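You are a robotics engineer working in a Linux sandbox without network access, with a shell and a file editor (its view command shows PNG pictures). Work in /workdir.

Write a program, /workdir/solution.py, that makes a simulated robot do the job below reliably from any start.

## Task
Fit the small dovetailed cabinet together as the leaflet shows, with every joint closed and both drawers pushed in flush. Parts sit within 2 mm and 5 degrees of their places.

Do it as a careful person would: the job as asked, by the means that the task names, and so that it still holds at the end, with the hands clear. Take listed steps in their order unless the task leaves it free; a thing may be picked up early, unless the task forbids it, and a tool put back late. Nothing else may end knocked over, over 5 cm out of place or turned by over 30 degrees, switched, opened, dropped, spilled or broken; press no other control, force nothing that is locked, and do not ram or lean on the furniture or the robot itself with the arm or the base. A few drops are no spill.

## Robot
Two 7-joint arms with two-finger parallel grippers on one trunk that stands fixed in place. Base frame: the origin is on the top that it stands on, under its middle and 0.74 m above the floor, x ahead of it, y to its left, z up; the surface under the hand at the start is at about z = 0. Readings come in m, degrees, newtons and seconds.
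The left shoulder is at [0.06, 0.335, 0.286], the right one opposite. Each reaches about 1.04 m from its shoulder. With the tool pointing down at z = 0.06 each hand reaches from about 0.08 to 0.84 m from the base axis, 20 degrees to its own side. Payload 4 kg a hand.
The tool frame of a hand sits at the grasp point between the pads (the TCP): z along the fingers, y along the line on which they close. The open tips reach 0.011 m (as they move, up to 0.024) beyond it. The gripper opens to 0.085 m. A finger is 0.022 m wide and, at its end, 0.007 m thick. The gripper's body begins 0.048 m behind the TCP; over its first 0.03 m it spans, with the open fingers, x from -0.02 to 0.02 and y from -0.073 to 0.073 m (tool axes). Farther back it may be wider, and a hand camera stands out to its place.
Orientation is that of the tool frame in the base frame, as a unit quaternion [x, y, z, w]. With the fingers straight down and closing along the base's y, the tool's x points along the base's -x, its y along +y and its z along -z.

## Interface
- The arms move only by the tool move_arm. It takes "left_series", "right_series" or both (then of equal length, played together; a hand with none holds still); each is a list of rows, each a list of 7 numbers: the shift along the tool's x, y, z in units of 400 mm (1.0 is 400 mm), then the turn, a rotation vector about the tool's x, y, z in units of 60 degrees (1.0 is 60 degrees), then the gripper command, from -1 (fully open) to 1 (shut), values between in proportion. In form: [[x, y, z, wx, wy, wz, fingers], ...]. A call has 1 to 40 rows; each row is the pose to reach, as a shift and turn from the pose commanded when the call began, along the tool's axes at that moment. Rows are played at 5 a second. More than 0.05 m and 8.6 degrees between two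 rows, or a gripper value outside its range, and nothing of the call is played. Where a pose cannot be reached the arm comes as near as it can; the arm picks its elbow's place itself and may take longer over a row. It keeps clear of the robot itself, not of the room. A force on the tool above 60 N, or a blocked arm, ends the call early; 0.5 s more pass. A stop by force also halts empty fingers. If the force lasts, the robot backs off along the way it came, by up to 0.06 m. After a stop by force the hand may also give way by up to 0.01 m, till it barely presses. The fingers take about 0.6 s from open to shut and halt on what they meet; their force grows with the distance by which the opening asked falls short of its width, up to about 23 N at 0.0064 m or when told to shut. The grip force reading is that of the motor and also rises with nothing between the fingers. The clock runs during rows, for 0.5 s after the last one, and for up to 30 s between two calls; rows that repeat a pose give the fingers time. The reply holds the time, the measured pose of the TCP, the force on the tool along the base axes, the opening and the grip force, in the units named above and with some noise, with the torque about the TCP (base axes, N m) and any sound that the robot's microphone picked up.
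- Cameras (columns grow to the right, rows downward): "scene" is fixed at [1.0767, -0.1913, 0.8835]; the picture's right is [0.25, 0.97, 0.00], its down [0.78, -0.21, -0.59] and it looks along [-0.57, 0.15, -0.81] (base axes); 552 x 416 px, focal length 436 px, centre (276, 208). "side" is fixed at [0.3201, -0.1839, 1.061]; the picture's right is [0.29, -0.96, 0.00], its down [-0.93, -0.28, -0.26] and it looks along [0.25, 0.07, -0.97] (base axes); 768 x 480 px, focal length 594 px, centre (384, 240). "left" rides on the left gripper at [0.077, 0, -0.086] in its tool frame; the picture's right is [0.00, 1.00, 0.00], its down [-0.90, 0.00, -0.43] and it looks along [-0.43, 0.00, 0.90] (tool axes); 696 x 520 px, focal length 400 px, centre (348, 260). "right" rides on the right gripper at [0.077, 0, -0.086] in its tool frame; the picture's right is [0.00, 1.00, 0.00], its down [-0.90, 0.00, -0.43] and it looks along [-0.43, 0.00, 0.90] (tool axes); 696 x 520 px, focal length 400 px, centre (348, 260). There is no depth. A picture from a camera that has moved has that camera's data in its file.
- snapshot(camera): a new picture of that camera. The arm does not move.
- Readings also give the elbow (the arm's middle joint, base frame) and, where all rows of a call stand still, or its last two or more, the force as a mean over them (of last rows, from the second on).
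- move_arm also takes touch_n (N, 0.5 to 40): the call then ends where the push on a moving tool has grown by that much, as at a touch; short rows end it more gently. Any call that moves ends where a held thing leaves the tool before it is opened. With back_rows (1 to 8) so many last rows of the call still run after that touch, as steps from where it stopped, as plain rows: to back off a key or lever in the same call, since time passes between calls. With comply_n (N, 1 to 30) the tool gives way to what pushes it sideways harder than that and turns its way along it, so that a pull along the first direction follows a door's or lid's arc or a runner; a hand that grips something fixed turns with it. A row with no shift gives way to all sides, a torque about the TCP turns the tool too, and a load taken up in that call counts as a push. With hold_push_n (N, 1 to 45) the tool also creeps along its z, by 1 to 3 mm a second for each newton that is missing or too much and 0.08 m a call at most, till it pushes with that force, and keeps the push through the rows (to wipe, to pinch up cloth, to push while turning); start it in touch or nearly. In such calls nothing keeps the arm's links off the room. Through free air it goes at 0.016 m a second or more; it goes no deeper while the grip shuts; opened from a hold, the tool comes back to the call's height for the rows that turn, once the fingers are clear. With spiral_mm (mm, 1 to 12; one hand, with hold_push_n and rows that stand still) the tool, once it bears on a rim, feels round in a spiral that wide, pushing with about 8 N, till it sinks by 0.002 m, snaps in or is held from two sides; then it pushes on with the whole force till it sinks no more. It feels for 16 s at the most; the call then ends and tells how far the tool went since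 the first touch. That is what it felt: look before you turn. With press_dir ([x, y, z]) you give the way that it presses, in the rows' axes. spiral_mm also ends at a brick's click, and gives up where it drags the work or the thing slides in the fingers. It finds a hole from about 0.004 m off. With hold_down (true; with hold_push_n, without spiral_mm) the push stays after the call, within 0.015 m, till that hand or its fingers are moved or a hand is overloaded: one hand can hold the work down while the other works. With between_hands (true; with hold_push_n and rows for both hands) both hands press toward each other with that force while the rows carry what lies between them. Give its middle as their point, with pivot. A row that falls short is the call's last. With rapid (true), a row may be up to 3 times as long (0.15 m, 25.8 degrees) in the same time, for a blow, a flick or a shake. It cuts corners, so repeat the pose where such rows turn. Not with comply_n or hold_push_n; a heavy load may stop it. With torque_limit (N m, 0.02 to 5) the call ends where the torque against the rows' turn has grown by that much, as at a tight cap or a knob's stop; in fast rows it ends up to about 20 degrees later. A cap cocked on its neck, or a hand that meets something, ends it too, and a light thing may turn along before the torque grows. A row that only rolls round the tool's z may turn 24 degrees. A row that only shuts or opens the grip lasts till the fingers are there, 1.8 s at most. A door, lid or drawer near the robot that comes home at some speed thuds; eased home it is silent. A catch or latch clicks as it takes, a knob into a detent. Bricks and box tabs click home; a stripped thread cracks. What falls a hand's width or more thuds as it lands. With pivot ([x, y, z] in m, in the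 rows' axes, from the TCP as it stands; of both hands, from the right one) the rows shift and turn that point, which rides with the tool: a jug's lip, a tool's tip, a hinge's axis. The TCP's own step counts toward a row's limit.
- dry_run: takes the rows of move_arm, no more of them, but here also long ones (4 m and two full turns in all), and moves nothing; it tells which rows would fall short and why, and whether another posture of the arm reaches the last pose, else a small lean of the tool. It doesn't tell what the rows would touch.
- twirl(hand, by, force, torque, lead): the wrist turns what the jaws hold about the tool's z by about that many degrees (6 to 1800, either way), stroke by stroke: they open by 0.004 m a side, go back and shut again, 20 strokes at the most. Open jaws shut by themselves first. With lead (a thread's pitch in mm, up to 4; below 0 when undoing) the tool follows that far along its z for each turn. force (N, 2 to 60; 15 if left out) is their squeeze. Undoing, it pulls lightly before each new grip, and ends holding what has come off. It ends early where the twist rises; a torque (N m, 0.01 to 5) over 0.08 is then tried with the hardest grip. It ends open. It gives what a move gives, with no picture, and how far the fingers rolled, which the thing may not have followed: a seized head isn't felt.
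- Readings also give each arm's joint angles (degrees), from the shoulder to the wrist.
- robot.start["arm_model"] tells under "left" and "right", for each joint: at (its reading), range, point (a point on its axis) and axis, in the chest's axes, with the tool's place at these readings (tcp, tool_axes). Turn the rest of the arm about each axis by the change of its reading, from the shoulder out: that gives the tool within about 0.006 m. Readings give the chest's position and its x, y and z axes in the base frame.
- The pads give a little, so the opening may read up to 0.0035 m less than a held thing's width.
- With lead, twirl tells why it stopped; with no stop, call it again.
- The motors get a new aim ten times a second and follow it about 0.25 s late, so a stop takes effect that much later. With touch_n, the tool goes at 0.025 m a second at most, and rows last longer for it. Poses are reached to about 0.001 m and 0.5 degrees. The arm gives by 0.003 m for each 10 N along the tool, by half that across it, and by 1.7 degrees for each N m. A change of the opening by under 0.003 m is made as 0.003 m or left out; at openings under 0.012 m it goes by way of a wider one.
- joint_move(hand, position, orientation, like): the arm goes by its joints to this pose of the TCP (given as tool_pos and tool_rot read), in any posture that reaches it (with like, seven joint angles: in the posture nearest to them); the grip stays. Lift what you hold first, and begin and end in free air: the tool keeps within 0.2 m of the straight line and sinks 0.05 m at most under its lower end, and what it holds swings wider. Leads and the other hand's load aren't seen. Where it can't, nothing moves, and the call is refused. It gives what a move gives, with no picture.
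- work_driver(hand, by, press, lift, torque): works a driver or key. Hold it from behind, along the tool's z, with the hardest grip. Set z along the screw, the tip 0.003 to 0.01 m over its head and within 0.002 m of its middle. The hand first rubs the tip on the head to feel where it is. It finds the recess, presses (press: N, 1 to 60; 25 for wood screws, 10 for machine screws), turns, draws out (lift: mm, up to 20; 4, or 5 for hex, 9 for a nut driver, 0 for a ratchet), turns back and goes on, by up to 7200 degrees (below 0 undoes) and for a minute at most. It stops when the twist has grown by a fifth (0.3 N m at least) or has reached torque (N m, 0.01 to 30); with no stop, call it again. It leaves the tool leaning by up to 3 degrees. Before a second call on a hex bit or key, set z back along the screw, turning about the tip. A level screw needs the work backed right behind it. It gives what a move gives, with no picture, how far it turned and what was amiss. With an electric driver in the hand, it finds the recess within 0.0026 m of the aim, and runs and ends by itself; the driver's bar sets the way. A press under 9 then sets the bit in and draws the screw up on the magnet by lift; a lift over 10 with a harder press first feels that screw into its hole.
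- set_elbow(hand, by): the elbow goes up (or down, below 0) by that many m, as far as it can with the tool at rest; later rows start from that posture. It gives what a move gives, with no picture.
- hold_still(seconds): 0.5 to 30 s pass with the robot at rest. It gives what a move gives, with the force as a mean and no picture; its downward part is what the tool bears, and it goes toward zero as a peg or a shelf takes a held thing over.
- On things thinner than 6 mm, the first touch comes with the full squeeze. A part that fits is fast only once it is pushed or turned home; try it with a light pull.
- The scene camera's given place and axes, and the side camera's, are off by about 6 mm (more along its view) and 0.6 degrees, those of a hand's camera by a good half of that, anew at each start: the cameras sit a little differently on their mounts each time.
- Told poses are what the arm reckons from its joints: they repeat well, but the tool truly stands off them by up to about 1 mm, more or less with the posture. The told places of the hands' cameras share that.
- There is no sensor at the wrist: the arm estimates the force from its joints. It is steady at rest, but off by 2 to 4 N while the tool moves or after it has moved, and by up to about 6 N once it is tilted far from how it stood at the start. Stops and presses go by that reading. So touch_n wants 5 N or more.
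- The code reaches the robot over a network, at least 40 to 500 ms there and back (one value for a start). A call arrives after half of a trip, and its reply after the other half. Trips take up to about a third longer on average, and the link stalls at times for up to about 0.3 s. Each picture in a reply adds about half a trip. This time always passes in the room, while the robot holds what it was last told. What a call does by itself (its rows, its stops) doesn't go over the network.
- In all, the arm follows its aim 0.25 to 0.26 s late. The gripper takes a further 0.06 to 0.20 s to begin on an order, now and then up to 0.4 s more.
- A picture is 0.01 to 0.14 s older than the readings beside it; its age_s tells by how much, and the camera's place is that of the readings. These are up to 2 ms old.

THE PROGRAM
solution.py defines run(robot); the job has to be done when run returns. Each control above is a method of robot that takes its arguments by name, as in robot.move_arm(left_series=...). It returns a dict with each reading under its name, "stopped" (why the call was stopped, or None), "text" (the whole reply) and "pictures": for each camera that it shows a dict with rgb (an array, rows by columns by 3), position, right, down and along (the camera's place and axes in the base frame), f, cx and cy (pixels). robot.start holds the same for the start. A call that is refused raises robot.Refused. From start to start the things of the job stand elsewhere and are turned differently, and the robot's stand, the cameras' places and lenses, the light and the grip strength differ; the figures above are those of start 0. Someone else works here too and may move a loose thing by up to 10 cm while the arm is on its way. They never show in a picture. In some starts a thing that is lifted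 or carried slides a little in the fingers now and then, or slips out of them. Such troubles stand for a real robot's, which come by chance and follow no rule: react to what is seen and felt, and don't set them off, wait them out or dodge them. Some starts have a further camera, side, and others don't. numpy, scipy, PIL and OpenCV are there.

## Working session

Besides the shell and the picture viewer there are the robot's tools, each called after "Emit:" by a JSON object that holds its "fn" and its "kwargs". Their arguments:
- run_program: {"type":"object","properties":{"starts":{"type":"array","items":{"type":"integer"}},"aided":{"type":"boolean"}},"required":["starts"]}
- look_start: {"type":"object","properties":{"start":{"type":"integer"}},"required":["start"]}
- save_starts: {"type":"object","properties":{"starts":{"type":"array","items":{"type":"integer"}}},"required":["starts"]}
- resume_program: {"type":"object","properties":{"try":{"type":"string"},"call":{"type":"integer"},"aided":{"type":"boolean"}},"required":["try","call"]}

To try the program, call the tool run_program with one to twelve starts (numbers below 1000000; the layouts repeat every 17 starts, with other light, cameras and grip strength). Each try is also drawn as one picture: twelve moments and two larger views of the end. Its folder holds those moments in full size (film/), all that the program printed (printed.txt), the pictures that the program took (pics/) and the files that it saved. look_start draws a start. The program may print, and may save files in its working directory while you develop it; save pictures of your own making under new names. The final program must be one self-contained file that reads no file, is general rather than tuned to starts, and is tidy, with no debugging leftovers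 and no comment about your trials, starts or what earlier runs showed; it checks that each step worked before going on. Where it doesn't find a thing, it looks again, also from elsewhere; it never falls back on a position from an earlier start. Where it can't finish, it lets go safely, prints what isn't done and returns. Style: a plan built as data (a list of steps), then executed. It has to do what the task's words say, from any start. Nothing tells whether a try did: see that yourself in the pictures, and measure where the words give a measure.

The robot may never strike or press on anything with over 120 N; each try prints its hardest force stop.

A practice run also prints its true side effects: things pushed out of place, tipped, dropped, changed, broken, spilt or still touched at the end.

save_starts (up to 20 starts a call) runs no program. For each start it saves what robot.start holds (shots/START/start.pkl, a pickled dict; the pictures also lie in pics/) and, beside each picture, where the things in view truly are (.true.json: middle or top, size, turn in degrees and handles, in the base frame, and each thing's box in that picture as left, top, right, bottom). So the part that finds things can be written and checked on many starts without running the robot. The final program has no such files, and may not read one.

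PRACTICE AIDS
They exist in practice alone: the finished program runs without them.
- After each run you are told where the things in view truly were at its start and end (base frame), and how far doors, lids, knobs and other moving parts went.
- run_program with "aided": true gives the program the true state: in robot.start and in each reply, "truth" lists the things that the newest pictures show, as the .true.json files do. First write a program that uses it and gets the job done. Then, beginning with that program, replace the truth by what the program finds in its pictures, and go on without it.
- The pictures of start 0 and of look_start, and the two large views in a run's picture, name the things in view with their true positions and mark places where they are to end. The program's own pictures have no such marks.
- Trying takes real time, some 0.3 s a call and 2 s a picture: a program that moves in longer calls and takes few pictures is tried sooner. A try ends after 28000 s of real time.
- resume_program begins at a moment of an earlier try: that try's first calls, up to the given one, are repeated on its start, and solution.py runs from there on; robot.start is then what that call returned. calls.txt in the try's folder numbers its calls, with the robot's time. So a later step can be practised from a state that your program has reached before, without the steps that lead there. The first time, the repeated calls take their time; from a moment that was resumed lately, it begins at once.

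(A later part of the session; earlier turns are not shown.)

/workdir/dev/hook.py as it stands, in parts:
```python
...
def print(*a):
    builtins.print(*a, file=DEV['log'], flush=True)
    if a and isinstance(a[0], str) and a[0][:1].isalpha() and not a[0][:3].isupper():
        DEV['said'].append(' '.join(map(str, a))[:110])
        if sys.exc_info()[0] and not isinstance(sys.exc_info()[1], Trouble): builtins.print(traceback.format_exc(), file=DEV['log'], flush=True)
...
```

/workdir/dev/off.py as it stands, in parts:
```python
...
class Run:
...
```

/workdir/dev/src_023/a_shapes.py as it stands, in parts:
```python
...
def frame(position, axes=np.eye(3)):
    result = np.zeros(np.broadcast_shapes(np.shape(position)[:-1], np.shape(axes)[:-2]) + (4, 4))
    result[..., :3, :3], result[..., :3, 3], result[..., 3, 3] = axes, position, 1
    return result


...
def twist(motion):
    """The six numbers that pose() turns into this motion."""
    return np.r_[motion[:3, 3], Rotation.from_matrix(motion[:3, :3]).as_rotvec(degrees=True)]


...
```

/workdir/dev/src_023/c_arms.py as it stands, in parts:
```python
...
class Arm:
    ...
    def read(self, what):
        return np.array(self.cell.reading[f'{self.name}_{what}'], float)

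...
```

```bash
cd /workdir; cat src/b_vision.py
```

```text
# --------------------------------------------------------------------------------- vision

CAMERA = pose(76.9, 0, -86.3, ry=-25.5) @ pose(rz=90)

# Upward faces against the table: mean and spread of log(red / green), log(blue / green) and log(green).
COLOURS = {
    TABLE: ((0, 0, 0), (.03, .04, .25)),
    WALNUT: ((.115, .095, -.42), (.04, .05, .18)),
    MAPLE: ((-.10, .08, .38), (.04, .04, .14)),
    CHERRY: ((.18, .02, -.17), (.045, .05, .16)),
    BLACK: ((-.08, .19, -.77), (.06, .08, .28)),
    OAK: ((-.04, .05, -.13), (.025, .03, .22)),
    PAPER: ((-.18, .24, .40), (.04, .04, .18)),
}
# How far those of a pale face may be off where it is too bright for the camera's red.
GLARE = np.array([-.14, .06, .1])

Group = namedtuple('Group', 'things frame spread')
Group.__doc__ = """Things that may be off together, and by how much along and about the axes of a frame."""


class Lens:
    """What a hand camera's told data leave out: how it sits on its mount, and the colour that it gives the table."""

    def __init__(self):
        self.origin, self.mount, self.sightings, self.table_colour = np.zeros(3), np.eye(4), [], None

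    def learn(self, view):
        """Tell the mount from where a picture has the fully open fingers, till a few pictures have told it."""
        seen, shifts = Thing('fingers', view.hand), frame(np.mgrid[-16:17, -14:15, -16:17].reshape(3, -1).T[::2])
        if len(self.sightings) < 5 and hunt([view], seen, view.hand @ shifts, (5, 5, 5, 3, 3, 3), [], count=3) > 0.7:
            self.sightings.append(twist(inv(CAMERA) @ inv(seen.pose) @ view.pose))
            self.mount = pose(*np.median(self.sightings, axis=0))


class View:
    """A picture from a hand camera, and for each pixel the range up to which the robot is not in the way."""

    def __init__(self, picture, lens):
        axes = rigid(np.array([picture[name] for name in ('right', 'down', 'along')]).T)
        self.told, self.lens = frame(1000 * np.array(picture['position']) - lens.origin, axes), lens
        self.hand = self.told @ inv(CAMERA)
        self.focal, self.middle = picture['f'], np.array([picture['cx'], picture['cy']]) - 0.5
        self.rgb = np.asarray(picture['rgb'], np.float32) / 255
        self.light = cv2.GaussianBlur(self.rgb ** 2.2, (0, 0), 0.6)
        self.range = np.zeros(self.rgb.shape[:2], np.float32)
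        self.range[5:-5, 5:-5] = np.inf

    @property
    def pose(self):
        return self.told @ self.lens.mount

    def free(self):
        return self.range == np.inf

    def likeness(self):
        """For each material a picture of how well each pixel has its colour, from 0 to 1."""
        red, green, blue = np.log(cv2.GaussianBlur(self.rgb, (0, 0), 0.7) + 0.015).transpose(2, 0, 1)
        colour = np.dstack([red - green, blue - green, green])
        if self.lens.table_colour is None:
            shown, table = colour[self.free][::7], np.array([0.25, -0.32, -0.72])
            for width in (2, 2, 1.5, 1, 1):
                weights = np.exp(-np.square((shown - table) / (width * np.array([.06, .06, .5]))).sum(1))
                table = np.average(shown, axis=0, weights=weights + 1e-12)
            self.lens.table_colour = table
        glare, alike = ((self.rgb[..., :1] - 0.8) / 0.15).clip(0, 1) * GLARE, []
        for mean, spread in COLOURS.values():
            off = colour - self.lens.table_colour - mean
            off -= off.clip(glare.clip(None, 0), glare.clip(0, None)) * (mean[2] > 0)
            alike.append(np.exp(-np.square(off / spread).sum(2) / 8))
        alike = np.float32(alike)
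        alike[PAPER] = cv2.morphologyEx(alike[PAPER], cv2.MORPH_CLOSE, np.ones((41, 41), np.uint8))
        return alike

    def project(self, points):
        local = (points - self.pose[:3, 3]) @ self.pose[:3, :3]
        return local[..., :2] / np.maximum(local[..., 2:], 1) * self.focal + self.middle, local

    def rays(self, columns, rows):
        return unit(np.c_[(np.c_[columns, rows] - self.middle) / self.focal, np.ones(len(rows))]) @ self.pose[:3, :3].T

    def ranges(self, spheres):
        """For each pixel about how far away it meets one of the spheres."""
        centres, radii = spheres[:, :3] - self.pose[:3, 3], spheres[:, 3] * 1.1 + 1.5
        centres, radii = centres[outside := norm(centres, axis=1) > radii], radii[outside]
        height, width = self.range.shape
        rows, columns = np.mgrid[1:height + 1:3, 1:width + 1:3]
        along = self.rays(columns.ravel(), rows.ravel()) @ centres.T
        ranges = np.where(along > np.sqrt(np.square(centres).sum(1) - radii ** 2), along - radii, np.inf).min(1)
        return ranges.reshape(rows.shape).repeat(3, 0).repeat(3, 1)[:height, :width]

    def mask(self, own, window, others):
        """Mask out the camera's own arm but for a window in it, and what lies behind the rest of the robot."""
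        covered = np.uint8(self.ranges(own) < np.inf)
        cv2.fillConvexPoly(covered, self.project(window)[0].round().astype(np.int32), 0)
        self.range = np.where(covered, 0, np.minimum(self.range, self.ranges(others)))

    @staticmethod
    def pick(image, pixels):
        columns, rows = np.moveaxis((pixels + 0.5).astype(int), -1, 0)
        return image[rows.clip(0, image.shape[0] - 1), columns.clip(0, image.shape[1] - 1)]

    def sees(self, points, things):
        pixels, local = self.project(points)
        seen = (self.pick(self.range, pixels) > norm(local, axis=1)) & (points[:, 2] > -3)
        for thing in things:
            seen[seen] = ~thing.hides(points[seen], self.pose[:3, 3])
        return seen

    def share_of(self, material, points, things):
        """How well the points have a material's colour, or 0 if hardly any of them show."""
        seen = self.sees(points, things)
        return self.pick(self.likeness[material], self.project(points[seen])[0]).mean() if seen.mean() > 0.4 else 0

    def edges_in_sight(self, thing, things):
        """Indices of the thing's edge samples that show; of round parts only the outline does."""
        shape = thing.shape
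        rays = unit((inv(thing.pose) @ self.pose)[:3, 3] - shape.edge)
        facing = np.einsum('nfi,ni->nf', shape.flanks, rays)
        index = np.flatnonzero((~shape.rounded | (facing.prod(1) < 0)) & (abs((rays * unit(shape.stretch)).sum(1)) < 0.97))
        return index[self.sees(carry(thing.pose, shape.edge[index]), things)]

    def outline(self, thing, index):
        """Edge samples in the base frame and in the picture, their normals there, and their weights.

        A long edge counts for no more than a short one, since it is off as a whole if it is off at all.
        """
        points, line = carry(thing.pose, thing.shape.edge[index]), thing.shape.line[index]
        pixels = self.project(points)[0]
        stretch = self.project(points + thing.shape.stretch[index] @ thing.pose[:3, :3].T)[0] - pixels
        lengths = norm(stretch, axis=1)
        return points, pixels, unit(stretch)[:, ::-1] * (1, -1), lengths / np.bincount(line, lengths)[line].clip(20, None)

    def ridges(self):
        """For eight directions a picture of how near each pixel is to a clear edge with that normal, from 0 to 1."""
        shade = cv2.GaussianBlur(255 * self.rgb, (0, 0), 1)
        across, down, result = cv2.Sobel(shade, -1, 1, 0) / 8, cv2.Sobel(shade, -1, 0, 1) / 8, []
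        for angle in np.arange(8) * np.pi / 8:
            normal, along = (norm(across * np.cos(a) + down * np.sin(a), axis=2) for a in (angle, angle + np.pi / 2))
            clear = ((normal - 1.5 * along - 2) / 5).clip(0, 1).astype(np.float32)
            result.append(cv2.GaussianBlur(cv2.dilate(clear, np.ones((5, 5))), (0, 0), 2.5))
        return np.array(result)

    def rough_match(self, shape, poses):
        """For many poses of a shape at once, roughly what share of its edges the picture has."""
        index = np.random.default_rng(0).permutation(len(shape.edge))
        index = index[np.bincount(shape.line)[shape.line[index]] * np.linspace(0, 1, len(index)) < 3]
        edge, stretch, flanks = shape.edge[index], shape.stretch[index], shape.flanks[index]
        eyes = (inv(poses) @ self.pose)[:, :3, 3]
        facing = np.einsum('nfi,pi->pnf', flanks, eyes) > (flanks * edge[:, None]).sum(2)
        (pixels, local), (ends, _) = (self.project(carry(poses, points)) for points in (edge, edge + stretch))
        seen = np.where(shape.rounded[index], facing.sum(2) == 1, facing.any(2)) & (self.pick(self.range, pixels) > abs(local[..., 2]))
        turn = np.round(np.arctan2(*np.moveaxis((ends - pixels) * (-1, 1), -1, 0)) * 8 / np.pi).astype(int) % 8
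        columns, rows = np.moveaxis((pixels + 0.5).astype(int).clip(0, np.array(self.range.shape[::-1]) - 1), -1, 0)
        return (seen * self.ridges[turn, rows, columns]).sum(1) / (seen.sum(1) + 0.05 * len(index))

    def nearest_edges(self, pixels, normals, reach):
        """For each sample: how far along its normal the likeliest edge lies, and its strength."""
        steps = np.arange(-reach - 1, reach + 1.01, 0.5)
        profile = 0
        for aside in range(-2, 3):
            spots = (pixels + aside * normals[:, ::-1] * (1, -1))[:, None] + steps[:, None] * normals[:, None]
            profile = profile + cv2.remap(self.light, spots.astype(np.float32), None, cv2.INTER_CUBIC) / 5
        shade = 255 * profile.clip(0, None) ** (1 / 2.2)
        slope, strength = (norm(values[:, 2:] - values[:, :-2], axis=2) for values in (profile, shade))
        steps, rows = steps[1:-1], np.arange(len(pixels))
        peak = np.pad((slope[:, 1:-1] >= slope[:, :-2]) & (slope[:, 1:-1] > slope[:, 2:]), ((0, 0), (1, 1)))
        merit = peak * np.sqrt(strength) * np.exp(-(steps / reach) ** 2)
        best = merit.argmax(1).clip(1, len(steps) - 2)
        before, at, after = (slope[rows, best + k] for k in (-1, 0, 1))
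        offset = steps[best] + 0.25 * (before - after) / np.minimum(before - 2 * at + after, -1e-9)
        found = merit.max(1) > 0
        return offset * found, strength[rows, best] * found


def crowded(pixels, normals):
    """Which samples have a different edge so close beside them that the two blur together."""
    pairs = cKDTree(pixels).query_pairs(4., output_type='ndarray').T
    result = np.zeros(len(pixels), bool)
    for one, other in (pairs, pairs[::-1]):
        across = abs(((pixels[other] - pixels[one]) * normals[one]).sum(1))
        result[one[(across > 0.3) & (across < 3.2) & (abs((normals[one] * normals[other]).sum(1)) > 0.7)]] = True
    return result


def fit(views, groups, scenery, reaches=(8, 5, 3, 2, 2)):
    """Move the groups till the things' edges lie on the edges in the views."""
    things = list(dict.fromkeys(thing for group in groups for thing in group.things))
    blockers = list(dict.fromkeys(things + list(scenery)))
    spreads = [value for group in groups for value in group.spread]
    prior, total = 1 / np.square(spreads), np.zeros(len(spreads))
    for count, reach in enumerate(reaches):
        if count % 2 == 0:
            sight = {(view, thing): view.edges_in_sight(thing, blockers) for view in views for thing in things}
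        parts = [part for view in views for part in edge_equations(view, things, sight, groups, reach)]
        if not parts:
            return
        slopes, offsets, trust = (np.concatenate(values) for values in zip(*parts))
        change = np.zeros(len(total))
        for softness in np.linspace(reach, max(reach / 5, 0.35), 8):
            weighted = slopes.T * trust / (1 + ((offsets - slopes @ change) / softness) ** 2)
            change = np.linalg.solve(weighted @ slopes + np.diag(prior), weighted @ offsets - prior * total)
        total += change
        for index, group in enumerate(groups):
            motion = group.frame @ pose(*change[6 * index:6 * index + 6]) @ inv(group.frame)
            for thing in group.things:
                thing.pose = motion @ thing.pose


def edge_equations(view, things, sight, groups, reach):
    """How each unknown moves each edge sample along its normal, how far it should move, and its weight."""
    shown = [thing for thing in things if len(sight[view, thing])]
    if not shown:
        return
    owner = np.repeat(np.arange(len(shown)), [len(sight[view, thing]) for thing in shown])
    points, pixels, normals, weights = (np.concatenate(values) for values in
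                                        zip(*(view.outline(thing, sight[view, thing]) for thing in shown)))
    offsets, strength = view.nearest_edges(pixels, normals, reach)
    local = view.project(points)[1]
    pull = np.c_[normals, -(normals * local[:, :2]).sum(1) / local[:, 2]] * view.focal / local[:, 2:]
    columns = []
    for group in groups:
        member = np.array([thing in group.things for thing in shown])[owner, None]
        push = member * (pull @ view.pose[:3, :3].T @ group.frame[:3, :3])
        columns += [push, np.radians(np.cross(carry(inv(group.frame), points), push))]
    trust = 12 * weights * ((strength - 3) / 12).clip(0, 1) * np.where(crowded(pixels, normals), 0.1, 1)
    yield np.hstack(columns), offsets, trust


def placings(places):
    """Poses from rows of x, y, z, two tilts and a heading."""
    angles = np.radians(places[..., 3:])
    return frame(places[..., :3], spin(2, angles[..., 2]) @ spin(0, angles[..., 0]) @ spin(1, angles[..., 1]))


class Pattern:
    """The colours that some things show from above, in a level frame at their most telling patch."""

    def __init__(self, *things):
        points, normals, materials = (np.concatenate(values) for values in zip(*(
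            (carry(thing.pose, thing.shape.face), thing.shape.facing @ thing.pose[:3, :3].T, thing.shape.material)
            for thing in things)))
        up = (normals[:, 2] > 0.45) & (materials != OTHER)
        for thing in things:
            up[up] = ~thing.hides(points[up], 5000 * Z)
        points, normals, materials = points[up], normals[up], materials[up]
        self.key = next(material for material in (PAPER, WALNUT, CHERRY, BLACK, MAPLE) if material in materials)
        patch, slope = points[materials == self.key], unit(normals[materials == self.key].mean(0))
        anchor = patch[norm(patch - patch.mean(0), axis=1).argmin()]
        self.height, self.size = anchor[2], np.sqrt(np.linalg.eigvalsh(np.cov(patch.T)).clip(1, None))[1:]
        random, count = np.random.default_rng(0), int(50 + self.size[0])
        around = patch[random.integers(len(patch), size=5000)] + random.normal(0, 4 + self.size[0] / 8, (5000, 3))
        around -= np.outer((around - anchor) @ slope, slope)
        self.border = around[cKDTree(patch).query(around)[0] > 5 + self.size[0] / 15][:count] - anchor
        self.patches = [(material, random.permutation(points[materials == material])[:count] - anchor)
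                        for material in set(materials.tolist())]
        self.things, self.offset = things, frame(-anchor)

    def match(self, views, places):
        """How well the pictures have the pattern at each place, from 0 to 1."""
        poses, score = placings(places), 1
        for material, points in self.patches + [(None, self.border)]:
            points, agreed, shown = carry(poses, points), 0, 0
            for view in views:
                pixels = view.project(points)[0]
                alike = view.pick(view.likeness[self.key if material is None else material], pixels)
                free = view.pick(view.free, pixels)
                agreed, shown = agreed + free * (1 - alike if material is None else alike), shown + free
            share = np.where(shown, agreed / np.maximum(shown, 1), 0.03).sum(1) / np.where(shown, 1, 0.2).sum(1)
            score = score * share ** (1 if material in (None, self.key) else 0.5)
        return score

    def seeds(self, view, scenery, pitch, lift):
        """Points so far over the pattern's height where the picture has its telling colour."""
        rays = view.rays(*np.nonzero((view.likeness[self.key] > 0.35) & view.free)[::-1])
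        rays = rays[rays[:, 2] < -0.28]
        points = view.pose[:3, 3] + rays * ((self.height + lift - view.pose[2, 3]) / rays[:, 2:])
        points = points[np.unique(np.round(points[:, :2] / pitch), axis=0, return_index=True)[1]]
        return points[view.sees(points, scenery) & (norm(points, axis=1) < 1150)]

    def guesses(self, views, scenery, askew=False, count=5):
        """The things as they would stand at the best few distinct places: flat on the table, or else askew."""
        random, pitch = np.random.default_rng(0), max(2.5, self.size[0] / 4)
        seeds = np.vstack([self.seeds(view, scenery, pitch, lift) for view in views for lift in range(0, 1 + 72 * askew, 6)])
        for view in views if askew else ():
            seeds = seeds[view.pick(view.likeness[self.key] * view.free, view.project(seeds)[0]) > 0.2]
            seeds = seeds[view.sees(seeds - 3 * Z, scenery)]
        seeds = random.permutation(seeds)[:2000]
        headings = np.arange(0, 360, 15) + random.uniform(0, 15, (len(seeds), 1))
        places = np.c_[np.repeat(seeds, 24, axis=0), random.normal(0, 16 * askew, (headings.size, 2)), headings.ravel()]
        scores, scatter = self.match(views, places), (pitch, pitch, pitch * askew, 8 * askew, 8 * askew, 7)
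        for _ in range(count):
            if scores.max(initial=0) < 0.05:
                return
            best = places[scores.argmax()]
            scores[(norm((places - best)[:, :3], axis=1) < 3 * pitch + self.size[1] / 2)
                   & (np.cos(np.radians(places[:, 5] - best[5])) > 0.8)] = 0
            for scale in np.repeat((1.5, 1, 0.6, 0.35, 0.2), 1 + askew):
                tries = best + scale * random.normal(0, scatter, (200, 6))
                best = tries[self.match(views, tries).argsort()[-8:]].mean(0)
            yield [Thing(thing.kind, placings(best) @ self.offset @ thing.pose, None if askew else thing.pose) for thing in self.things]


def edge_evidence(views, things, scenery):
    """How many of the things' edges the pictures confirm, and how many are in sight."""
    blockers, confirmed, shown = list(dict.fromkeys(things + scenery)), 0, 0.5
    for view, thing in itertools.product(views, things):
        if len(index := view.edges_in_sight(thing, blockers)):
            _, pixels, normals, weights = view.outline(thing, index)
            offsets, strength = view.nearest_edges(pixels, normals, 2)
            confirmed += weights @ (((strength - 3) / 6).clip(0, 1) * np.exp(-(offsets / 1.2) ** 2))
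            shown += weights.sum()
    return confirmed, shown


def edge_grade(views, things, scenery):
    return np.divide(*edge_evidence(views, things, scenery))


def hunt(views, thing, poses, spread, scenery, count=8, pivot=None):
    """Put the thing at the one of many poses that the views confirm best once it is fitted; returns that grade.

    Of poses that look alike, the one nearest to where the thing was wins.
    """
    def remoteness(at):
        return 0.004 * norm(carry(at, landmarks) - was, axis=-1).mean(-1)

    landmarks = np.array([thing.shape.low, thing.shape.high, thing.shape.low * (1, -1, 1)])
    was = carry(thing.pose, landmarks)
    scores = np.concatenate([sum(view.rough_match(thing.shape, batch) for view in views)
                             for batch in np.array_split(poses, len(poses) // 1000 + 1)]) - remoteness(poses)
    corners, found = carry(poses, landmarks), []
    for _ in range(count):
        best = scores.argmax()
        scores[abs(corners - corners[best]).max((1, 2)) < 3] = -np.inf
        thing.pose = poses[best]
        fit(views, [Group([thing], frame(thing.centre) if pivot is None else pivot, spread)], scenery)
        found.append((edge_grade(views, [thing], scenery), thing.pose))
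    grade, thing.pose = max(found, key=lambda entry: entry[0] - remoteness(entry[1]))
    return grade


def tilt_to_fit(views, thing, grade, scenery):
    """Let a thing lie askew if the views confirm that clearly better than its grade so far; returns the grade then."""
    level = thing.pose
    fit(views, [Group([thing], frame(thing.centre), (4, 4, 3, 8, 8, 5))], scenery, (8, 5, 3, 2, 2))
    if (askew := edge_grade(views, [thing], scenery)) > grade + 0.1:
        thing.rest = None
        return askew
    thing.pose = level
    return grade


def mouth_contrast(view, at, mouth, scenery):
    """How clearly there is a groove's mouth at this pose, where 1 or more is sure; None if that place does not show."""
    patch, colours = np.array(list(itertools.product((-1, 0, 1), repeat=2))) * mouth.size, []
    if unit(view.pose[:3, 3] - at[:3, 3]) @ at[:3, 2] < 0.45:
        return None
    for middle in ((0, 0), *mouth.beside):
        points = carry(at, np.insert(patch + middle, 2, 0, axis=1))
        if not view.sees(points + 0.3 * at[:3, 2], scenery).all():
            return None
        pixels = view.project(points)[0][None].astype(np.float32)
        colours.append(np.log(cv2.remap(view.light, pixels, None, cv2.INTER_LINEAR).mean((0, 1)) ** (1 / 2.2) + 0.01))
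    return abs(np.array(colours[1:]) - colours[0]).max(1).min() / mouth.contrast


def colour_grade(views, things, scenery):
    """How well the things' upward faces have their colours, material by material, and how much around them is table."""
    blockers, own, around = list(dict.fromkeys(things + scenery)), [], []
    ring = things[0].centre * (1, 1, 0) + np.insert(circle(0, 0, norm(things[0].shape.high) + 15), 2, 0, axis=1)
    for view in views:
        alike = view.likeness.transpose(1, 2, 0)
        around += list(view.pick(alike, view.project(ring[view.sees(ring, blockers)])[0])[:, [TABLE, OAK]].max(1))
        for thing in things:
            up = (thing.shape.facing @ thing.pose[2, :3] > 0.45) & (thing.shape.material != OTHER)
            up[up] = view.sees(carry(thing.pose, thing.shape.face[up]), blockers)
            pixels, materials = view.project(carry(thing.pose, thing.shape.face[up]))[0], thing.shape.material[up]
            own += zip(materials, view.pick(alike, pixels)[np.arange(len(pixels)), materials])
    materials, likeness = np.reshape(own, (-1, 2)).T
    counts, sums = (np.bincount(materials.astype(int), weights, OTHER) for weights in (None, likeness))
    return (np.exp(np.average(np.log((sums + 1) / (counts + 2)), weights=counts.clip(1e-6, 40))),
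            (sum(around) + 0.5) / (len(around) + 1))


Find = namedtuple('Find', 'support grade things')
Find.__doc__ = """Things as pictures seem to show them: by how many more edges speak for it than against, and by what share."""


def finds(patterns, views, scenery, askew=False, spread=(8, 8, 4, .5, .5, 5)):
    """Each way in which one of the patterns might be in the views."""
    def judged(things):
        (confirmed, shown), (own, around) = edge_evidence(views, things, scenery), colour_grade(views, things, scenery)
        confirmed *= min(1, own / 0.7) * min(1, around / 0.4) * (things[0].overlap(scenery) < 0.35)
        return Find(confirmed - 0.4 * shown, confirmed / shown, [copy.copy(thing) for thing in things])

    shakes = placings(np.random.default_rng(0).normal(0, (2.5, 2.5, 2.5, 5, 5, 5), (2000, 6)))
    for pattern in patterns:
        for things in pattern.guesses(views, scenery, askew):
            if askew:
                hunt(views, things[0], things[0].pose @ shakes, (3, 3, 3, 5, 5, 5), scenery, count=2)
                yield judged(things)
            elif not any(other.surrounds(things[0].centre) for other in scenery):
                for reaches in ((4, 3, 2), (14, 10, 6, 3, 2)):
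                    fit(views, [Group(things, frame(things[0].centre), spread)], scenery, reaches)
                    yield judged(things)


def best_of(candidates, least=0.6):
    """The things of the best supported find that has at least this grade, or None."""
    best = max((find for find in candidates if find.grade > least), key=lambda find: find.support, default=None)
    return best and best.things
```

```bash
cd /workdir; cat src/c_arms.py
```

```text
# ----------------------------------------------------------------------------------- arms

FULL_OPENING = 85.
MARGIN = 18.
HOVER = 65.
SINKS, SLIDES = (np.array([pose(x, 0, z, ry=turn) for x, z, turn in itertools.product(xs, np.arange(-9, 22, 1.5), range(-54, 55, 3))])
                 for xs in ([0], np.arange(-15, 16, 1.5)))
PARKED = np.array([0., -5, 0, 60, 0, 60, 0])
SWIVELS = np.array(list(itertools.product(np.arange(-90, 91, 10), both(1), both(1))), float).T
MAST = np.array([(0, 0, 25, 66), (0, 0, 60, 59), (50, 0, 85, 34), (-50, 0, 85, 39), (-100, 0, 85, 39), (-130, 0, 850, 130)]
                + [(*point, 30) for point in np.linspace((-10, 0, 84), (-155, 0, 690), 20)], float)


def fingertip(width):
    """How far the tips reach beyond the tool point at this opening."""
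    return 11 + 57.15 * (np.sqrt(1 - (width / 114.3 - 0.103) ** 2) - 0.767)


def hand_spheres(width):
    """The hand as spheres (x, y, z, radius) in the tool frame."""
    tip, pad = fingertip(width), width / 2
    finger = [(x, pad + 3.3, tip - back, 3.3) for x in (-7.7, -2.6, 2.6, 7.7) for back in (3.3, 9)]
    finger += [(x, pad + 6.3, tip - back, 6.3) for x in both(4.7) for back in (12, 19, 26, 33)]
    finger += [(x, pad + 24, tip - 47, 10) for x in both(5)]
    finger += [(x, *point, 8) for x in (-11.5, 0, 11.5) for point in np.linspace((pad + 8, tip - 42), (13, -80), 4)]
    finger += [(0, *point, 15) for point in np.linspace((pad + 24, tip - 55), (52 + width / 8, -66 - width / 5), 3)]
    body = [(0, y, -68, 20) for y in (-20, 0, 20)] + [(0, 0, z, 41) for z in (-125, -160, -200, -240)]
    body += [(-42, y, z, 19) for y in both(8) for z in (-95, -112)] + [(83, 0, -100, 24), (55, 0, -117, 14)]
    body += [(62, y, -156, 26) for y in both(22)]
    return np.array(finger + [(x, -y, z, radius) for x, y, z, radius in finger] + body)


def slit(width):
    """A strip beyond the hand that its camera sees between the fingers' links, in the tool frame."""
    return np.array([(-30, -1, 5), (-30, 1, 5), (-90, 1, 5), (-90, -1, 5)]) * (1, width / 2 + 1, 1)


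def as_spheres(points):
    return np.insert(points, 3, 0, axis=1)


def placed(motion, spheres):
    centres = carry(motion, spheres[:, :3])
    return np.concatenate([centres, np.broadcast_to(spheres[:, 3:], centres.shape[:-1] + (1,))], axis=-1)


def clearance(spheres, things, balls=()):
    """For each row of spheres, its least distance from the table, the things and further spheres."""
    centres, radii = spheres[..., :3], spheres[..., 3]
    least = centres[..., 2] - radii
    for thing in things:
        local = carry(inv(thing.pose), centres)
        near = norm(local - local.clip(thing.shape.low, thing.shape.high), axis=-1) - radii < 60
        local, boxes = local[near][:, None], thing.shape.boxes
        beyond = np.maximum(boxes[:, 0] - local, local - boxes[:, 1])
        distance = norm(beyond.clip(0, None), axis=-1) + beyond.max(-1).clip(None, 0)
        least[near] = np.minimum(least[near], distance.min(1, initial=99) - radii[near])
    if len(balls):
        distance, index = cKDTree(balls[:, :3]).query(centres, k=3)
        least = np.minimum(least, (distance - balls[index, 3]).min(-1) - radii)
    return least.min(-1)


class Linkage:
    """Forward and inverse kinematics of an arm whose joints roll and pitch by turns."""

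    def __init__(self, model, chest):
        points, axes = 1000 * np.array(model['point'] + [model['tcp']]), unit(np.array(model['axis'] + model['tool_axes']))
        for joint in range(6, -1, -1):
            back = Rotation.from_rotvec(-model['at'][joint] * axes[joint], degrees=True).as_matrix()
            points[joint + 1:] = (points[joint + 1:] - points[joint]) @ back.T + points[joint]
            axes[joint + 1:] = axes[joint + 1:] @ back.T
        self.points, self.limits = points + 1000 * np.array(chest), np.array(model['range'])
        self.signs, self.tool_axes = np.sign(axes[:7].sum(1)), np.round(axes[7:].T)
        self.shoulder = np.r_[self.points[0, :2], self.points[1, 2]]
        self.lengths = np.diff(self.points[1::2, 2])

    def forward(self, postures):
        """The joints' places and the tool's pose."""
        angles, axes = np.radians(postures) * self.signs, np.eye(3)
        places = [np.broadcast_to(self.points[0], angles.shape[:-1] + (3,))]
        for joint, link in enumerate(np.diff(self.points, axis=0)):
            axes = axes @ spin(2 - joint % 2, angles[..., joint])
            places.append(places[-1] + axes @ link)
        return np.stack(places, axis=-2), frame(places[-1], axes @ self.tool_axes)

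    def inverse(self, tool):
        """A posture for each entry of SWIVELS, and how far each stays from its nearest joint limit."""
        swivel, shoulder_flip, wrist_flip = np.radians(SWIVELS[0])[:, None], SWIVELS[1], SWIVELS[2]
        upper, fore, hand = self.lengths
        aim = np.tile(tool[:3, 3], (len(swivel), 1))
        for _ in range(5):
            reach = aim - hand * tool[:3, 2] - self.shoulder
            span = norm(reach, axis=1, keepdims=True).clip(upper - fore + 10, upper + fore - 0.1)
            ahead = unit(reach)
            aside = unit(np.cross(Z, ahead))
            share = (upper ** 2 + span ** 2 - fore ** 2) / (2 * upper * span)
            up = share * ahead + np.sqrt(1 - share ** 2) * (np.cos(swivel) * np.cross(ahead, aside) + np.sin(swivel) * aside)
            angles = [np.arctan2(shoulder_flip * up[:, 1], shoulder_flip * up[:, 0]), shoulder_flip * np.arccos(up[:, 2])]
            axes = spin(2, angles[0]) @ spin(1, angles[1])
            out = np.einsum('nji,nj->ni', axes, unit(span * ahead - upper * up))
            angles += [np.arctan2(out[:, 1], out[:, 0]), np.arccos(out[:, 2])]
            rest = np.swapaxes(axes @ spin(2, angles[2]) @ spin(1, angles[3]), 1, 2) @ tool[:3, :3] @ self.tool_axes.T
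            angles += [np.arctan2(wrist_flip * rest[:, 1, 2], wrist_flip * rest[:, 0, 2]),
                       wrist_flip * np.arccos(rest[:, 2, 2].clip(-1, 1)),
                       np.arctan2(wrist_flip * rest[:, 2, 1], -wrist_flip * rest[:, 2, 0])]
            postures = np.degrees(np.stack(angles, axis=1)) * self.signs
            miss = tool[:3, 3] - self.forward(postures)[0][:, -1]
            aim += miss
        room = np.minimum(postures - self.limits[:, 0], self.limits[:, 1] - postures) * (1, 2, 1, 2, 1, 2, 1)
        return postures, np.where(norm(miss, axis=1) < 2, room.min(1), -99)

    def spheres(self, postures):
        """The moving links as spheres."""
        places = self.forward(postures)[0]
        shoulder, elbow, wrist = places[..., 1, :], places[..., 3, :], places[..., 5, :]
        centres = np.concatenate([np.linspace(shoulder, elbow, 8, axis=-2)[..., 3:, :],
                                  np.linspace(elbow, wrist, 6, axis=-2)[..., 1:, :]], axis=-2)
        return np.insert(centres, 3, 54, axis=-1)

    @property
    def column(self):
        return np.array([(*self.shoulder[:2], height, 60) for height in range(20, 310, 36)])


class Arm:
    """One arm with its gripper and camera."""

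    def __init__(self, cell, name):
        self.cell, self.name, self.lens = cell, name, Lens()
        self.linkage = Linkage(cell.reading['arm_model'][name], cell.reading['chest position'])
        self.lens.origin = View(cell.reading['pictures'][name], self.lens).hand[:3, 3] - self.pose[:3, 3]
        self.lens.learn(View(cell.reading['pictures'][name], self.lens))
        self.aim, self.opening = self.pose, FULL_OPENING
        self.held = self.grip = self.anchor = self.span = None
        self.trail, self.visited, self.dead_ends, self.tried = [], [], [], []

    def read(self, what):
        return np.array(self.cell.reading[f'{self.name}_{what}'], float)

    @property
    def posture(self):
        return self.read('joint angles')

    @property
    def width(self):
        return 1000 * float(self.read('width'))

    @property
    def pose(self):
        return frame(1000 * self.read('tool_pos'), Rotation.from_quat(self.read('tool_rot')).as_matrix())

    @property
    def parked(self):
        return self.pose[2, 3] > 700

    @property
    def other(self):
        return first(arm for arm in self.cell.arms if arm is not self)

    @property
    def edge_on(self):
        """Whether the camera has hardly more than the edge of what the hand holds."""
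        return self.span < 15

    @property
    def load(self):
        return self.held and (self.held, self.grip)

    @property
    def spheres(self):
        return np.vstack([self.linkage.spheres(self.posture), placed(self.pose, hand_spheres(self.width))])

    def call(self, control, **arguments):
        """Use a control of the robot; returns why it stopped early, if it did."""
        try:
            self.cell.reading = getattr(self.cell.robot, control)(**arguments)
        except self.cell.robot.Refused as refusal:
            raise Refusal(f'the {self.name} arm refused {control}: {refusal}') from refusal
        if part := self.held:
            part.pose = self.pose @ self.grip
            if self.width < self.span - 2.5:
                self.held, self.aim, self.trail = None, self.pose, self.trail or [pose(z=HOVER) @ self.pose]
                part.pose = frame((*part.centre[:2], 15), part.pose[:3, :3])
                part.lose()
                self.forget()
                raise Trouble(f'the {part.kind} slipped out of the {self.name} hand')
        return self.cell.reading['stopped']

    def forget(self):
        """Forget the postures and the grips that have not worked."""
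        self.dead_ends, self.tried = [], []

    def look(self):
        view = View(self.cell.robot.snapshot(camera=self.name)['pictures'][self.name], self.lens)
        if self.opening == FULL_OPENING:
            self.lens.learn(view)
        view.mask(self.spheres, carry(view.hand, slit(self.width)), self.cell.rest_of_robot(self))
        if self.held:
            self.held.pose = view.hand @ self.grip
        return view

    def line(self, goal, step=15., **options):
        """Move the tool straight to a pose, by about step in each row; returns why it stopped early, if it did."""
        start, change = self.aim, twist(inv(self.aim) @ goal)
        count = int(np.ceil(max(norm(change[:3]), 3 * norm(change[3:])) / step).clip(1, 39))
        shares = np.minimum(np.arange(1, count + 2) / count, 1)
        rows = np.insert(np.outer(shares, change / np.repeat((400, 60), 3)), 6, 1 - 2 * self.opening / FULL_OPENING, axis=1)
        stop = self.call('move_arm', **{f'{self.name}_series': rows.tolist()}, **options)
        self.aim = goal
        if stop := stop or (gap(goal, self.pose)[0] > 7 and 'it falls short'):
            done = twist(inv(start) @ self.pose) @ change / max(change @ change, 1e-6)
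            self.aim = start @ pose(*np.clip(done, 0, 1) * change)
            if gap(self.aim, self.pose)[0] > 5:
                self.aim = self.pose
        return stop

    def fingers(self, opening):
        self.opening = float(np.clip(opening, 0, FULL_OPENING))
        self.line(self.aim)

    def advance(self, goal, step):
        """Feel straight ahead into a tight place, and remember the way out."""
        self.trail.append(self.aim)
        if stop := self.line(goal, step, touch_n=9):
            raise Trouble(f'the {self.name} hand met something: {stop}')

    def back_out(self, keep=0):
        while len(self.trail) > keep:
            goal = self.trail.pop()
            if gap(self.aim, goal)[0] > 0.5 and (stop := self.line(goal, 8)):
                raise Trouble(f'the {self.name} hand does not come away: {stop}')

    def take(self, part, grip):
        self.held, self.grip, self.anchor, self.span = part, grip, grip, self.width
        part.rest = part.fixture = part.home = None

    def let_go(self):
        self.held, self.trail = None, [self.aim @ pose(z=-HOVER)]
        self.fingers(self.width + 12)
        self.back_out()

    def follow(self, view, *others):
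        """Measure how the held part sits in the fingers: as it did, or sunk under its weight, or slid some other way.

        The hand's own picture tells little of a shift along its line of sight, and least for a part that it has edge on.
        Without other views such a shift alone never counts as a slide.
        """
        def pinch_along(direction):
            return frame(pinch[:3, 3], pinch[:3, :3]) @ pose(ry=heading_of((direction @ pinch[:3, :3])[::-2]))

        part, things, pinch = self.held, self.cell.things, view.hand @ pose(z=fingertip(self.span) - 8)
        part.pose, plumb, views = view.hand @ self.anchor, pinch_along(-Z), [view, *others]
        start, line_of_sight = inv(plumb) @ part.pose, pinch_along(part.centre - view.pose[:3, 3])
        spread = (1.5, .3, 1.5, .3, 2, .3) if others else (.5, .3, .1, .3, .5, .3)
        fit(views, [Group([part], line_of_sight, spread)], things, (4, 3, 2, 2))
        grade, gain = edge_grade(views, [part], things), 0.25 if self.edge_on and not others else 0.1
        for slides, aside in ((SINKS, 0.3), (SLIDES, 2)):
            if grade < 0.8:
                before, index = part.pose, view.edges_in_sight(part, things)
                _, pixels, normals, weights = view.outline(part, index)
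                slid = hunt(views, part, plumb @ slides @ start, (max(aside, spread[0]), .3, 2, .3, 3, .3), things, pivot=plumb)
                moved = abs(((view.outline(part, index)[1] - pixels) * normals).sum(1)) > 4
                if slid > grade + gain and (others or weights @ moved > 0.7 or grade < 0.38):
                    grade, self.anchor = slid, inv(view.hand) @ part.pose
                else:
                    part.pose = before
        self.grip = inv(view.hand) @ part.pose
        if grade < 0.38:
            raise Trouble(f'the {part.kind} is not to be made out in the hand')

    def body(self, width, load=None):
        """The hand and what it holds, given as (thing, grip), as spheres in the tool frame."""
        spheres = hand_spheres(width)
        if load:
            points = carry(load[1], np.vstack([load[0].shape.edge[::4], load[0].shape.face[::6]]))
            spheres = np.vstack([spheres, as_spheres(points)])
        return spheres

    def room(self, postures, body):
        """For each posture the whole arm's clearance from known things, and its height over the unknown ones."""
        spheres = np.concatenate([self.linkage.spheres(postures), placed(self.linkage.forward(postures)[1], body)], axis=-2)
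        return np.c_[clearance(spheres, self.cell.obstacles(self.held), self.cell.rest_of_robot(self)),
                     (spheres[..., 2] - spheres[..., 3]).min(-1) - self.cell.floor]

    def stance(self, poses, start=None, reserved=None):
        """The easiest posture at the first pose from which the arm can go straight through the others, and its cost."""
        postures, room = (np.array(values) for values in zip(*map(self.linkage.inverse, poses)))
        room, jump = room.min(0), abs(np.diff(postures, axis=0)).max((0, 2), initial=0)
        way = abs(postures[0] - (self.posture if start is None else start))
        bend = abs(postures[..., [3, 5]]).min((0, 2))
        costs = (0.25 * abs(SWIVELS[0]) + 0.06 * way.max(1) + 0.02 * way.sum(1) + 0.1 * jump
                 + (25 - room).clip(0, None) + (30 - bend).clip(0, None) + (abs(postures[0, :, 0]) - 90).clip(0, None))
        tried = abs(postures[0] - np.reshape(self.dead_ends, (-1, 1, 7)))[..., :4].max(2).min(0, initial=99) < 15
        usable = np.flatnonzero((room > 7) & (jump < 50) & (bend > 12) & ~tried)
        for index in usable[costs[usable].argsort()]:
            links = self.linkage.spheres(postures[:, index])
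            if clearance(links, self.cell.obstacles(self.held), self.cell.stand if reserved is None else reserved).min() > 20:
                return postures[0, index], costs[index]
        return None, np.inf

    def route(self, goal):
        """Postures that lead to the goal with nothing in the way, by way of recent ones and ones higher up; or None."""
        body, random = self.body(max(self.width, self.opening), self.load), np.random.default_rng(len(self.dead_ends))
        ends = np.array([self.posture, goal])
        wanted, places = self.room(ends, body) - 2, self.linkage.forward(ends)[1][:, :3, 3]
        nodes = [*ends, *self.visited[-8:]]
        for scatter, share, lift in itertools.product((0, 6, 12, 20, 30), (0, 0.5, 1), (0.04, 0.1, 0.18, 0.3, 0.6, 1)):
            node = ends[0] + share * (ends[1] - ends[0]) + random.normal(0, scatter, 7)
            node[1::2] += lift * (PARKED - node)[1::2]
            nodes.append(node.clip(*(self.linkage.limits - both(5)).T))
        nodes = np.array(nodes)

        def free(postures):
            away = norm(self.linkage.forward(postures)[1][:, None, :3, 3] - places, axis=2)
            return (self.room(postures, body) > (wanted + 0.2 * away[..., None]).min(1).clip(None, MARGIN)).all(1)

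        @functools.cache
        def passable(a, b):
            postures = np.linspace(nodes[a], nodes[b], int(abs(nodes[b] - nodes[a]).max() / 1.5) + 3)
            tools = self.linkage.forward(postures)[1][:, :3, 3]
            return (norm(tools - np.linspace(tools[0], tools[-1], len(tools)), axis=1).max() < 180
                    and tools[:, 2].min() > tools[[0, -1], 2].min() - 40 and free(postures[::5]).all() and free(postures).all())

        nodes = np.vstack([ends, nodes[2:][free(nodes[2:])]])
        heights = self.linkage.forward(nodes)[1][:, 2, 3] * bool(self.held)
        costs = 25 + norm(nodes[:, None] - nodes, axis=2) + 0.5 * (heights - 150).clip(0, None)
        while (previous := dijkstra(costs, indices=1, return_predecessors=True)[1])[0] >= 0:
            path = [0]
            while path[-1] != 1:
                path.append(previous[path[-1]])
            if not (blocked := first(edge for edge in zip(path, path[1:]) if not passable(*sorted(edge)))):
                return list(nodes[path[1:]])
            costs[blocked] = costs[blocked[::-1]] = np.inf

    def travel(self, choose):
        """Go to the posture that choose() gives, asking again while it proves to be a dead end."""
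        self.back_out()
        for _ in range(5):
            if (goal := choose()) is None:
                raise Trouble(f'the {self.name} arm does not reach')
            self.dead_ends.append(goal)
            if route := self.route(goal):
                break
        else:
            raise Trouble(f'the {self.name} arm has no free way')
        for start, end in zip([self.posture] + route, route):
            if abs(end - start).max() > 0.5:
                self.visited.append(start)
                self.swing(start, end)
        del self.dead_ends[-1:]

    def swing(self, start, end):
        """Move by the joints; a way that is long, or that the arm will not go at once, is gone in two halves."""
        way, tool = abs(end - start).max(), self.linkage.forward(end)[1]
        if way < 100:
            with contextlib.suppress(Refusal):
                stop = self.call('joint_move', hand=self.name, position=(tool[:3, 3] / 1000).tolist(), like=end.tolist(),
                                 orientation=Rotation.from_matrix(tool[:3, :3]).as_quat().tolist())
                self.aim = self.pose if stop else tool
                if stop:
                    raise Trouble(f'the {self.name} arm was stopped on its way: {stop}')
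                return
        if way < 6:
            raise Trouble(f'the {self.name} arm will not go on')
        self.swing(start, (start + end) / 2)
        self.swing((start + end) / 2, end)

    def go(self, poses):
        """Go to the first pose, in a posture from which the arm can go straight through the others."""
        self.travel(lambda: self.stance(poses)[0])

    def park(self):
        """Raise the arm out of the other one's way, turned aside as far as a wall demands."""
        if not self.parked:
            postures = np.array([(swing, *PARKED[1:6], self.posture[6].clip(-160, 160)) for swing in (0, 12, -12, 25, -25)])
            self.travel(lambda: postures[self.room(postures, self.body(self.opening, self.load))[:, 0].clip(None, 12).argmax()])

    def viewpoint(self, target, distances, elevations, headings=range(0, 360, 30)):
        """The easiest posture that aims the camera at the target, and its cost; earlier choices are preferred."""
        body, things, best = self.body(FULL_OPENING), self.cell.obstacles(self.held), (None, np.inf)
        reserved = np.vstack([self.cell.stand] + [self.other.spheres + (0, 0, sink, 35) for sink in (10, -50) if self.other.held])
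        for (far, distance), (low, elevation), heading in itertools.product(enumerate(distances), enumerate(elevations), headings):
            if 12 * (far + low) > best[1]:
                continue
            tool = frame(target) @ pose(rz=heading) @ pose(ry=90 + elevation) @ pose(z=-distance, rz=90) @ inv(CAMERA)
            spheres = placed(tool, body)
            if (clearance(spheres, things, reserved) > MARGIN and (spheres[:, 2] - spheres[:, 3]).min() > self.cell.floor + 10
                    and self.cell.in_sight(target, tool)):
                posture, cost = self.stance([tool], reserved=reserved)
                best = min(best, (posture, cost + 12 * (far + low)), key=lambda choice: choice[1])
        return best

    def look_at(self, *choices):
        self.travel(lambda: self.viewpoint(*choices)[0])
        self.line(self.aim)
        return self.look()
```

```bash
cd /workdir; grep -n "look\|observe\|PICK\|=====" runs/023_start134/log.txt | awk '/fit \(.top/{f=1} f' | head -24 | cut -c1-120; cat > dev/h1.py <<'E'
exec(open('/workdir/dev/off.py').read())
R=Run(sys.argv[1]); a,b=map(int,sys.argv[2].split(','))
for i in range(a,b):
    d=R.d[i]; th=d['after']; bot=[t for t in th if t[0]=='bottom'][0][1]; jig=[t for t in th if t[0]=='jig'][0][1]
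    s=''
    for k,p,h in th:
        if h is not None and k in sys.argv[3].split(','):
            e=twist(inv(bot@frame(h[:3,3]))@p@inv(frame((0,0,0),h[:3,:3]))); s+=' %s %s'%(k[:4],e[[0,1,2,5]])
    print(i,d['arm'][0],'bot',twist(inv(jig)@bot)[[0,1,5]],s)
E
python dev/h1.py 023_start134 40,70 side,divider
```

```text
242:===== fit ('top',)
246:  #164 r look 55 
249:PICK top right cost 48 w 60 open 80 lean 10 grip [ 1.  0. 17.] at [ 340. -293.    6.] 
252:  #167 r look 56 
256:  #170 r look 57 
262:  #175 r look 58 
264:     observe rel [-2.16  0.93 78.3  -0.08 -0.04 -0.12] grip [ 3.71 -0.06 17.45] jig [243.9  -32.11   0.17   0.09  -0
267:  #178 r look 59 
268:     observe rel [ 2.2  -1.1  62.67  0.19 -0.04 -0.05] grip [ 3.71 -0.06 17.44] jig [243.32 -31.77   0.6   -0.07   0
271:  #181 r look 60 
272:     observe rel [ 1.44 -0.84 58.94  0.03 -0.41 -0.31] grip [ 3.71 -0.07 17.43] jig [243.8  -31.75   0.72   0.02  -0
275:  #183 r look 61 
276:     observe rel [ 2.12 -1.42 63.52  0.19 -0.17 -0.29] grip [ 3.71 -0.06 17.43] jig [243.27 -31.46   0.29   0.05   0
279:  #186 r look 62 
280:     observe rel [ 1.05 -0.6  58.78  0.07 -0.95 -0.27] grip [ 3.71 -0.05 17.42] jig [243.73 -31.41   0.28   0.15  -0
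286:  #191 l look 63 
289:  #193 r look 64 
290:  #194 l look 65 
291:     observe rel [ 1.05 -0.68 63.09  0.31 -0.77 -0.13] grip [ 3.78 -0.07 17.22] jig [243.75 -31.93   0.5    0.02   0
294:  #197 r look 66 
295:  #198 l look 67 
296:     observe rel [ 1.17 -0.63 58.29 -0.06 -2.37 -0.16] grip [ 3.77 -0.03 17.3 ] jig [243.87 -31.54   0.32   0.64   0
299:  #200 r look 68 
300:  #201 l look 69 
40 l bot [ 0.88 -3.6   0.08]  side [-0.06 -0.17  0.    0.47] side [ 0.22 -0.2   0.01 -0.04]
41 r bot [ 0.93 -4.35 -0.1 ]  side [-0.06 -0.2   0.    0.47] side [ 0.23 -0.2   0.01 -0.01]
42 l bot [ 0.9  -4.33 -0.13]  side [-0.02 -0.37  0.    0.36] side [ 0.25 -0.29  0.01  0.06]
43 r bot [ 0.49 -4.9  -0.28]  side [ 0.01 -0.25  0.    0.3 ] side [ 0.4  -0.29  0.01 -0.01]
44 r bot [ 0.49 -4.9  -0.28]  side [ 0.01 -0.25  0.    0.3 ] side [ 0.4  -0.29  0.01 -0.01]
45 r bot [ 0.49 -4.9  -0.28]  side [ 0.01 -0.25  0.    0.3 ] side [ 0.4  -0.29  0.01 -0.01]
46 l bot [ 0.49 -4.9  -0.28]  side [ 0.01 -0.25  0.    0.3 ] side [ 0.4  -0.29  0.01 -0.01]
47 r bot [ 0.37 -4.72 -0.29]  side [-0.03 -0.23  0.    0.28] side [ 0.39 -0.28  0.01 -0.01]
48 l bot [ 0.57 -5.07 -0.33]  side [-0.25 -0.2   0.    0.22] side [ 0.23 -0.24  0.01  0.01]
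49 r bot [ 0.47 -4.76 -0.31]  side [-0.26 -0.18  0.    0.21] side [ 0.23 -0.24  0.01  0.  ]
50 l bot [ 0.56 -4.94 -0.28]  side [-0.32 -0.17  0.    0.17] side [ 0.23 -0.21  0.01 -0.  ]
51 r bot [ 0.47 -4.82 -0.35]  side [-0.31 -0.17  0.    0.17] side [ 0.22 -0.22  0.01 -0.01]
52 l bot [ 0.63 -4.89 -0.33]  side [-0.31 -0.19  0.01  0.16] side [ 0.24 -0.26  0.01 -0.  ]
53 r bot [ 0.62 -4.81 -0.29]  side [-0.23 -0.14  0.01  0.15] side [ 0.27 -0.22  0.01 -0.03] divi [ 0.01 -0.08 -0.   -0.18]
54 r bot [ 0.43 -4.65 -0.26]  side [-0.09 -0.06 -0.    0.13] side [ 0.38 -0.07 -0.   -0.13] divi [ 0.06 -0.13 -0.   -0.04]
55 r bot [ 0.43 -4.65 -0.26]  side [-0.09 -0.06 -0.    0.13] side [ 0.38 -0.07 -0.   -0.13] divi [ 0.06 -0.13 -0.   -0.04]
56 r bot [ 0.43 -4.65 -0.26]  side [-0.09 -0.06 -0.    0.13] side [ 0.38 -0.07 -0.   -0.13] divi [ 0.06 -0.13 -0.   -0.04]
57 r bot [ 0.43 -4.65 -0.26]  side [-0.09 -0.06 -0.    0.13] side [ 0.38 -0.07 -0.   -0.13] divi [ 0.06 -0.13 -0.   -0.04]
58 r bot [ 0.68 -4.95 -0.18]  side [-0.09 -0.06 -0.    0.13] side [ 0.26 -0.1  -0.   -0.09] divi [ 0.06 -0.13 -0.   -0.04]
59 r bot [ 0.86 -4.78  0.08]  side [-0.09 -0.06 -0.    0.13] side [ 0.34 -0.1   0.   -0.05] divi [ 0.06 -0.13 -0.   -0.04]
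60 r bot [ 0.77 -4.89 -0.15]  side [-0.09 -0.06 -0.    0.13] side [ 0.27 -0.17  0.   -0.14] divi [ 0.06 -0.13 -0.   -0.04]
61 r bot [ 0.8  -4.6   0.29]  side [-0.09 -0.06 -0.    0.13] side [ 0.29 -0.22  0.   -0.12] divi [ 0.06 -0.13 -0.   -0.04]
62 r bot [ 0.83 -5.13  0.05]  side [-0.09 -0.06 -0.    0.13] side [ 0.28 -0.23  0.   -0.19] divi [ 0.06 -0.13 -0.   -0.04]
63 l bot [ 0.83 -5.13  0.05]  side [-0.09 -0.06 -0.    0.13] side [ 0.28 -0.23  0.   -0.19] divi [ 0.06 -0.13 -0.   -0.04]
64 r bot [ 0.76 -4.79  0.21]  side [-0.09 -0.06 -0.    0.13] side [ 0.29 -0.23  0.   -0.19] divi [ 0.06 -0.13 -0.   -0.04]
65 l bot [ 0.63 -5.24 -0.04]  side [-0.1  -0.14  0.    0.13] side [ 0.4  -0.28  0.   -0.11] divi [ 0.05 -0.13 -0.   -0.04]
66 r bot [ 0.74 -5.31 -0.08]  side [-0.1  -0.14  0.    0.13] side [ 0.41 -0.28  0.   -0.11] divi [ 0.05 -0.13 -0.   -0.04]
67 l bot [ 0.69 -5.28 -0.05]  side [-0.13 -0.18 -0.    0.14] side [ 0.43 -0.35  0.   -0.08] divi [ 0.05 -0.13 -0.   -0.04]
68 r bot [ 0.73 -5.06  0.09]  side [-0.13 -0.18 -0.    0.14] side [ 0.42 -0.35  0.   -0.08] divi [ 0.05 -0.13 -0.   -0.04]
69 l bot [ 0.72 -5.28 -0.  ]  side [-0.13 -0.23 -0.    0.14] side [ 0.42 -0.3   0.   -0.05] divi [ 0.04 -0.14 -0.   -0.04]
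```

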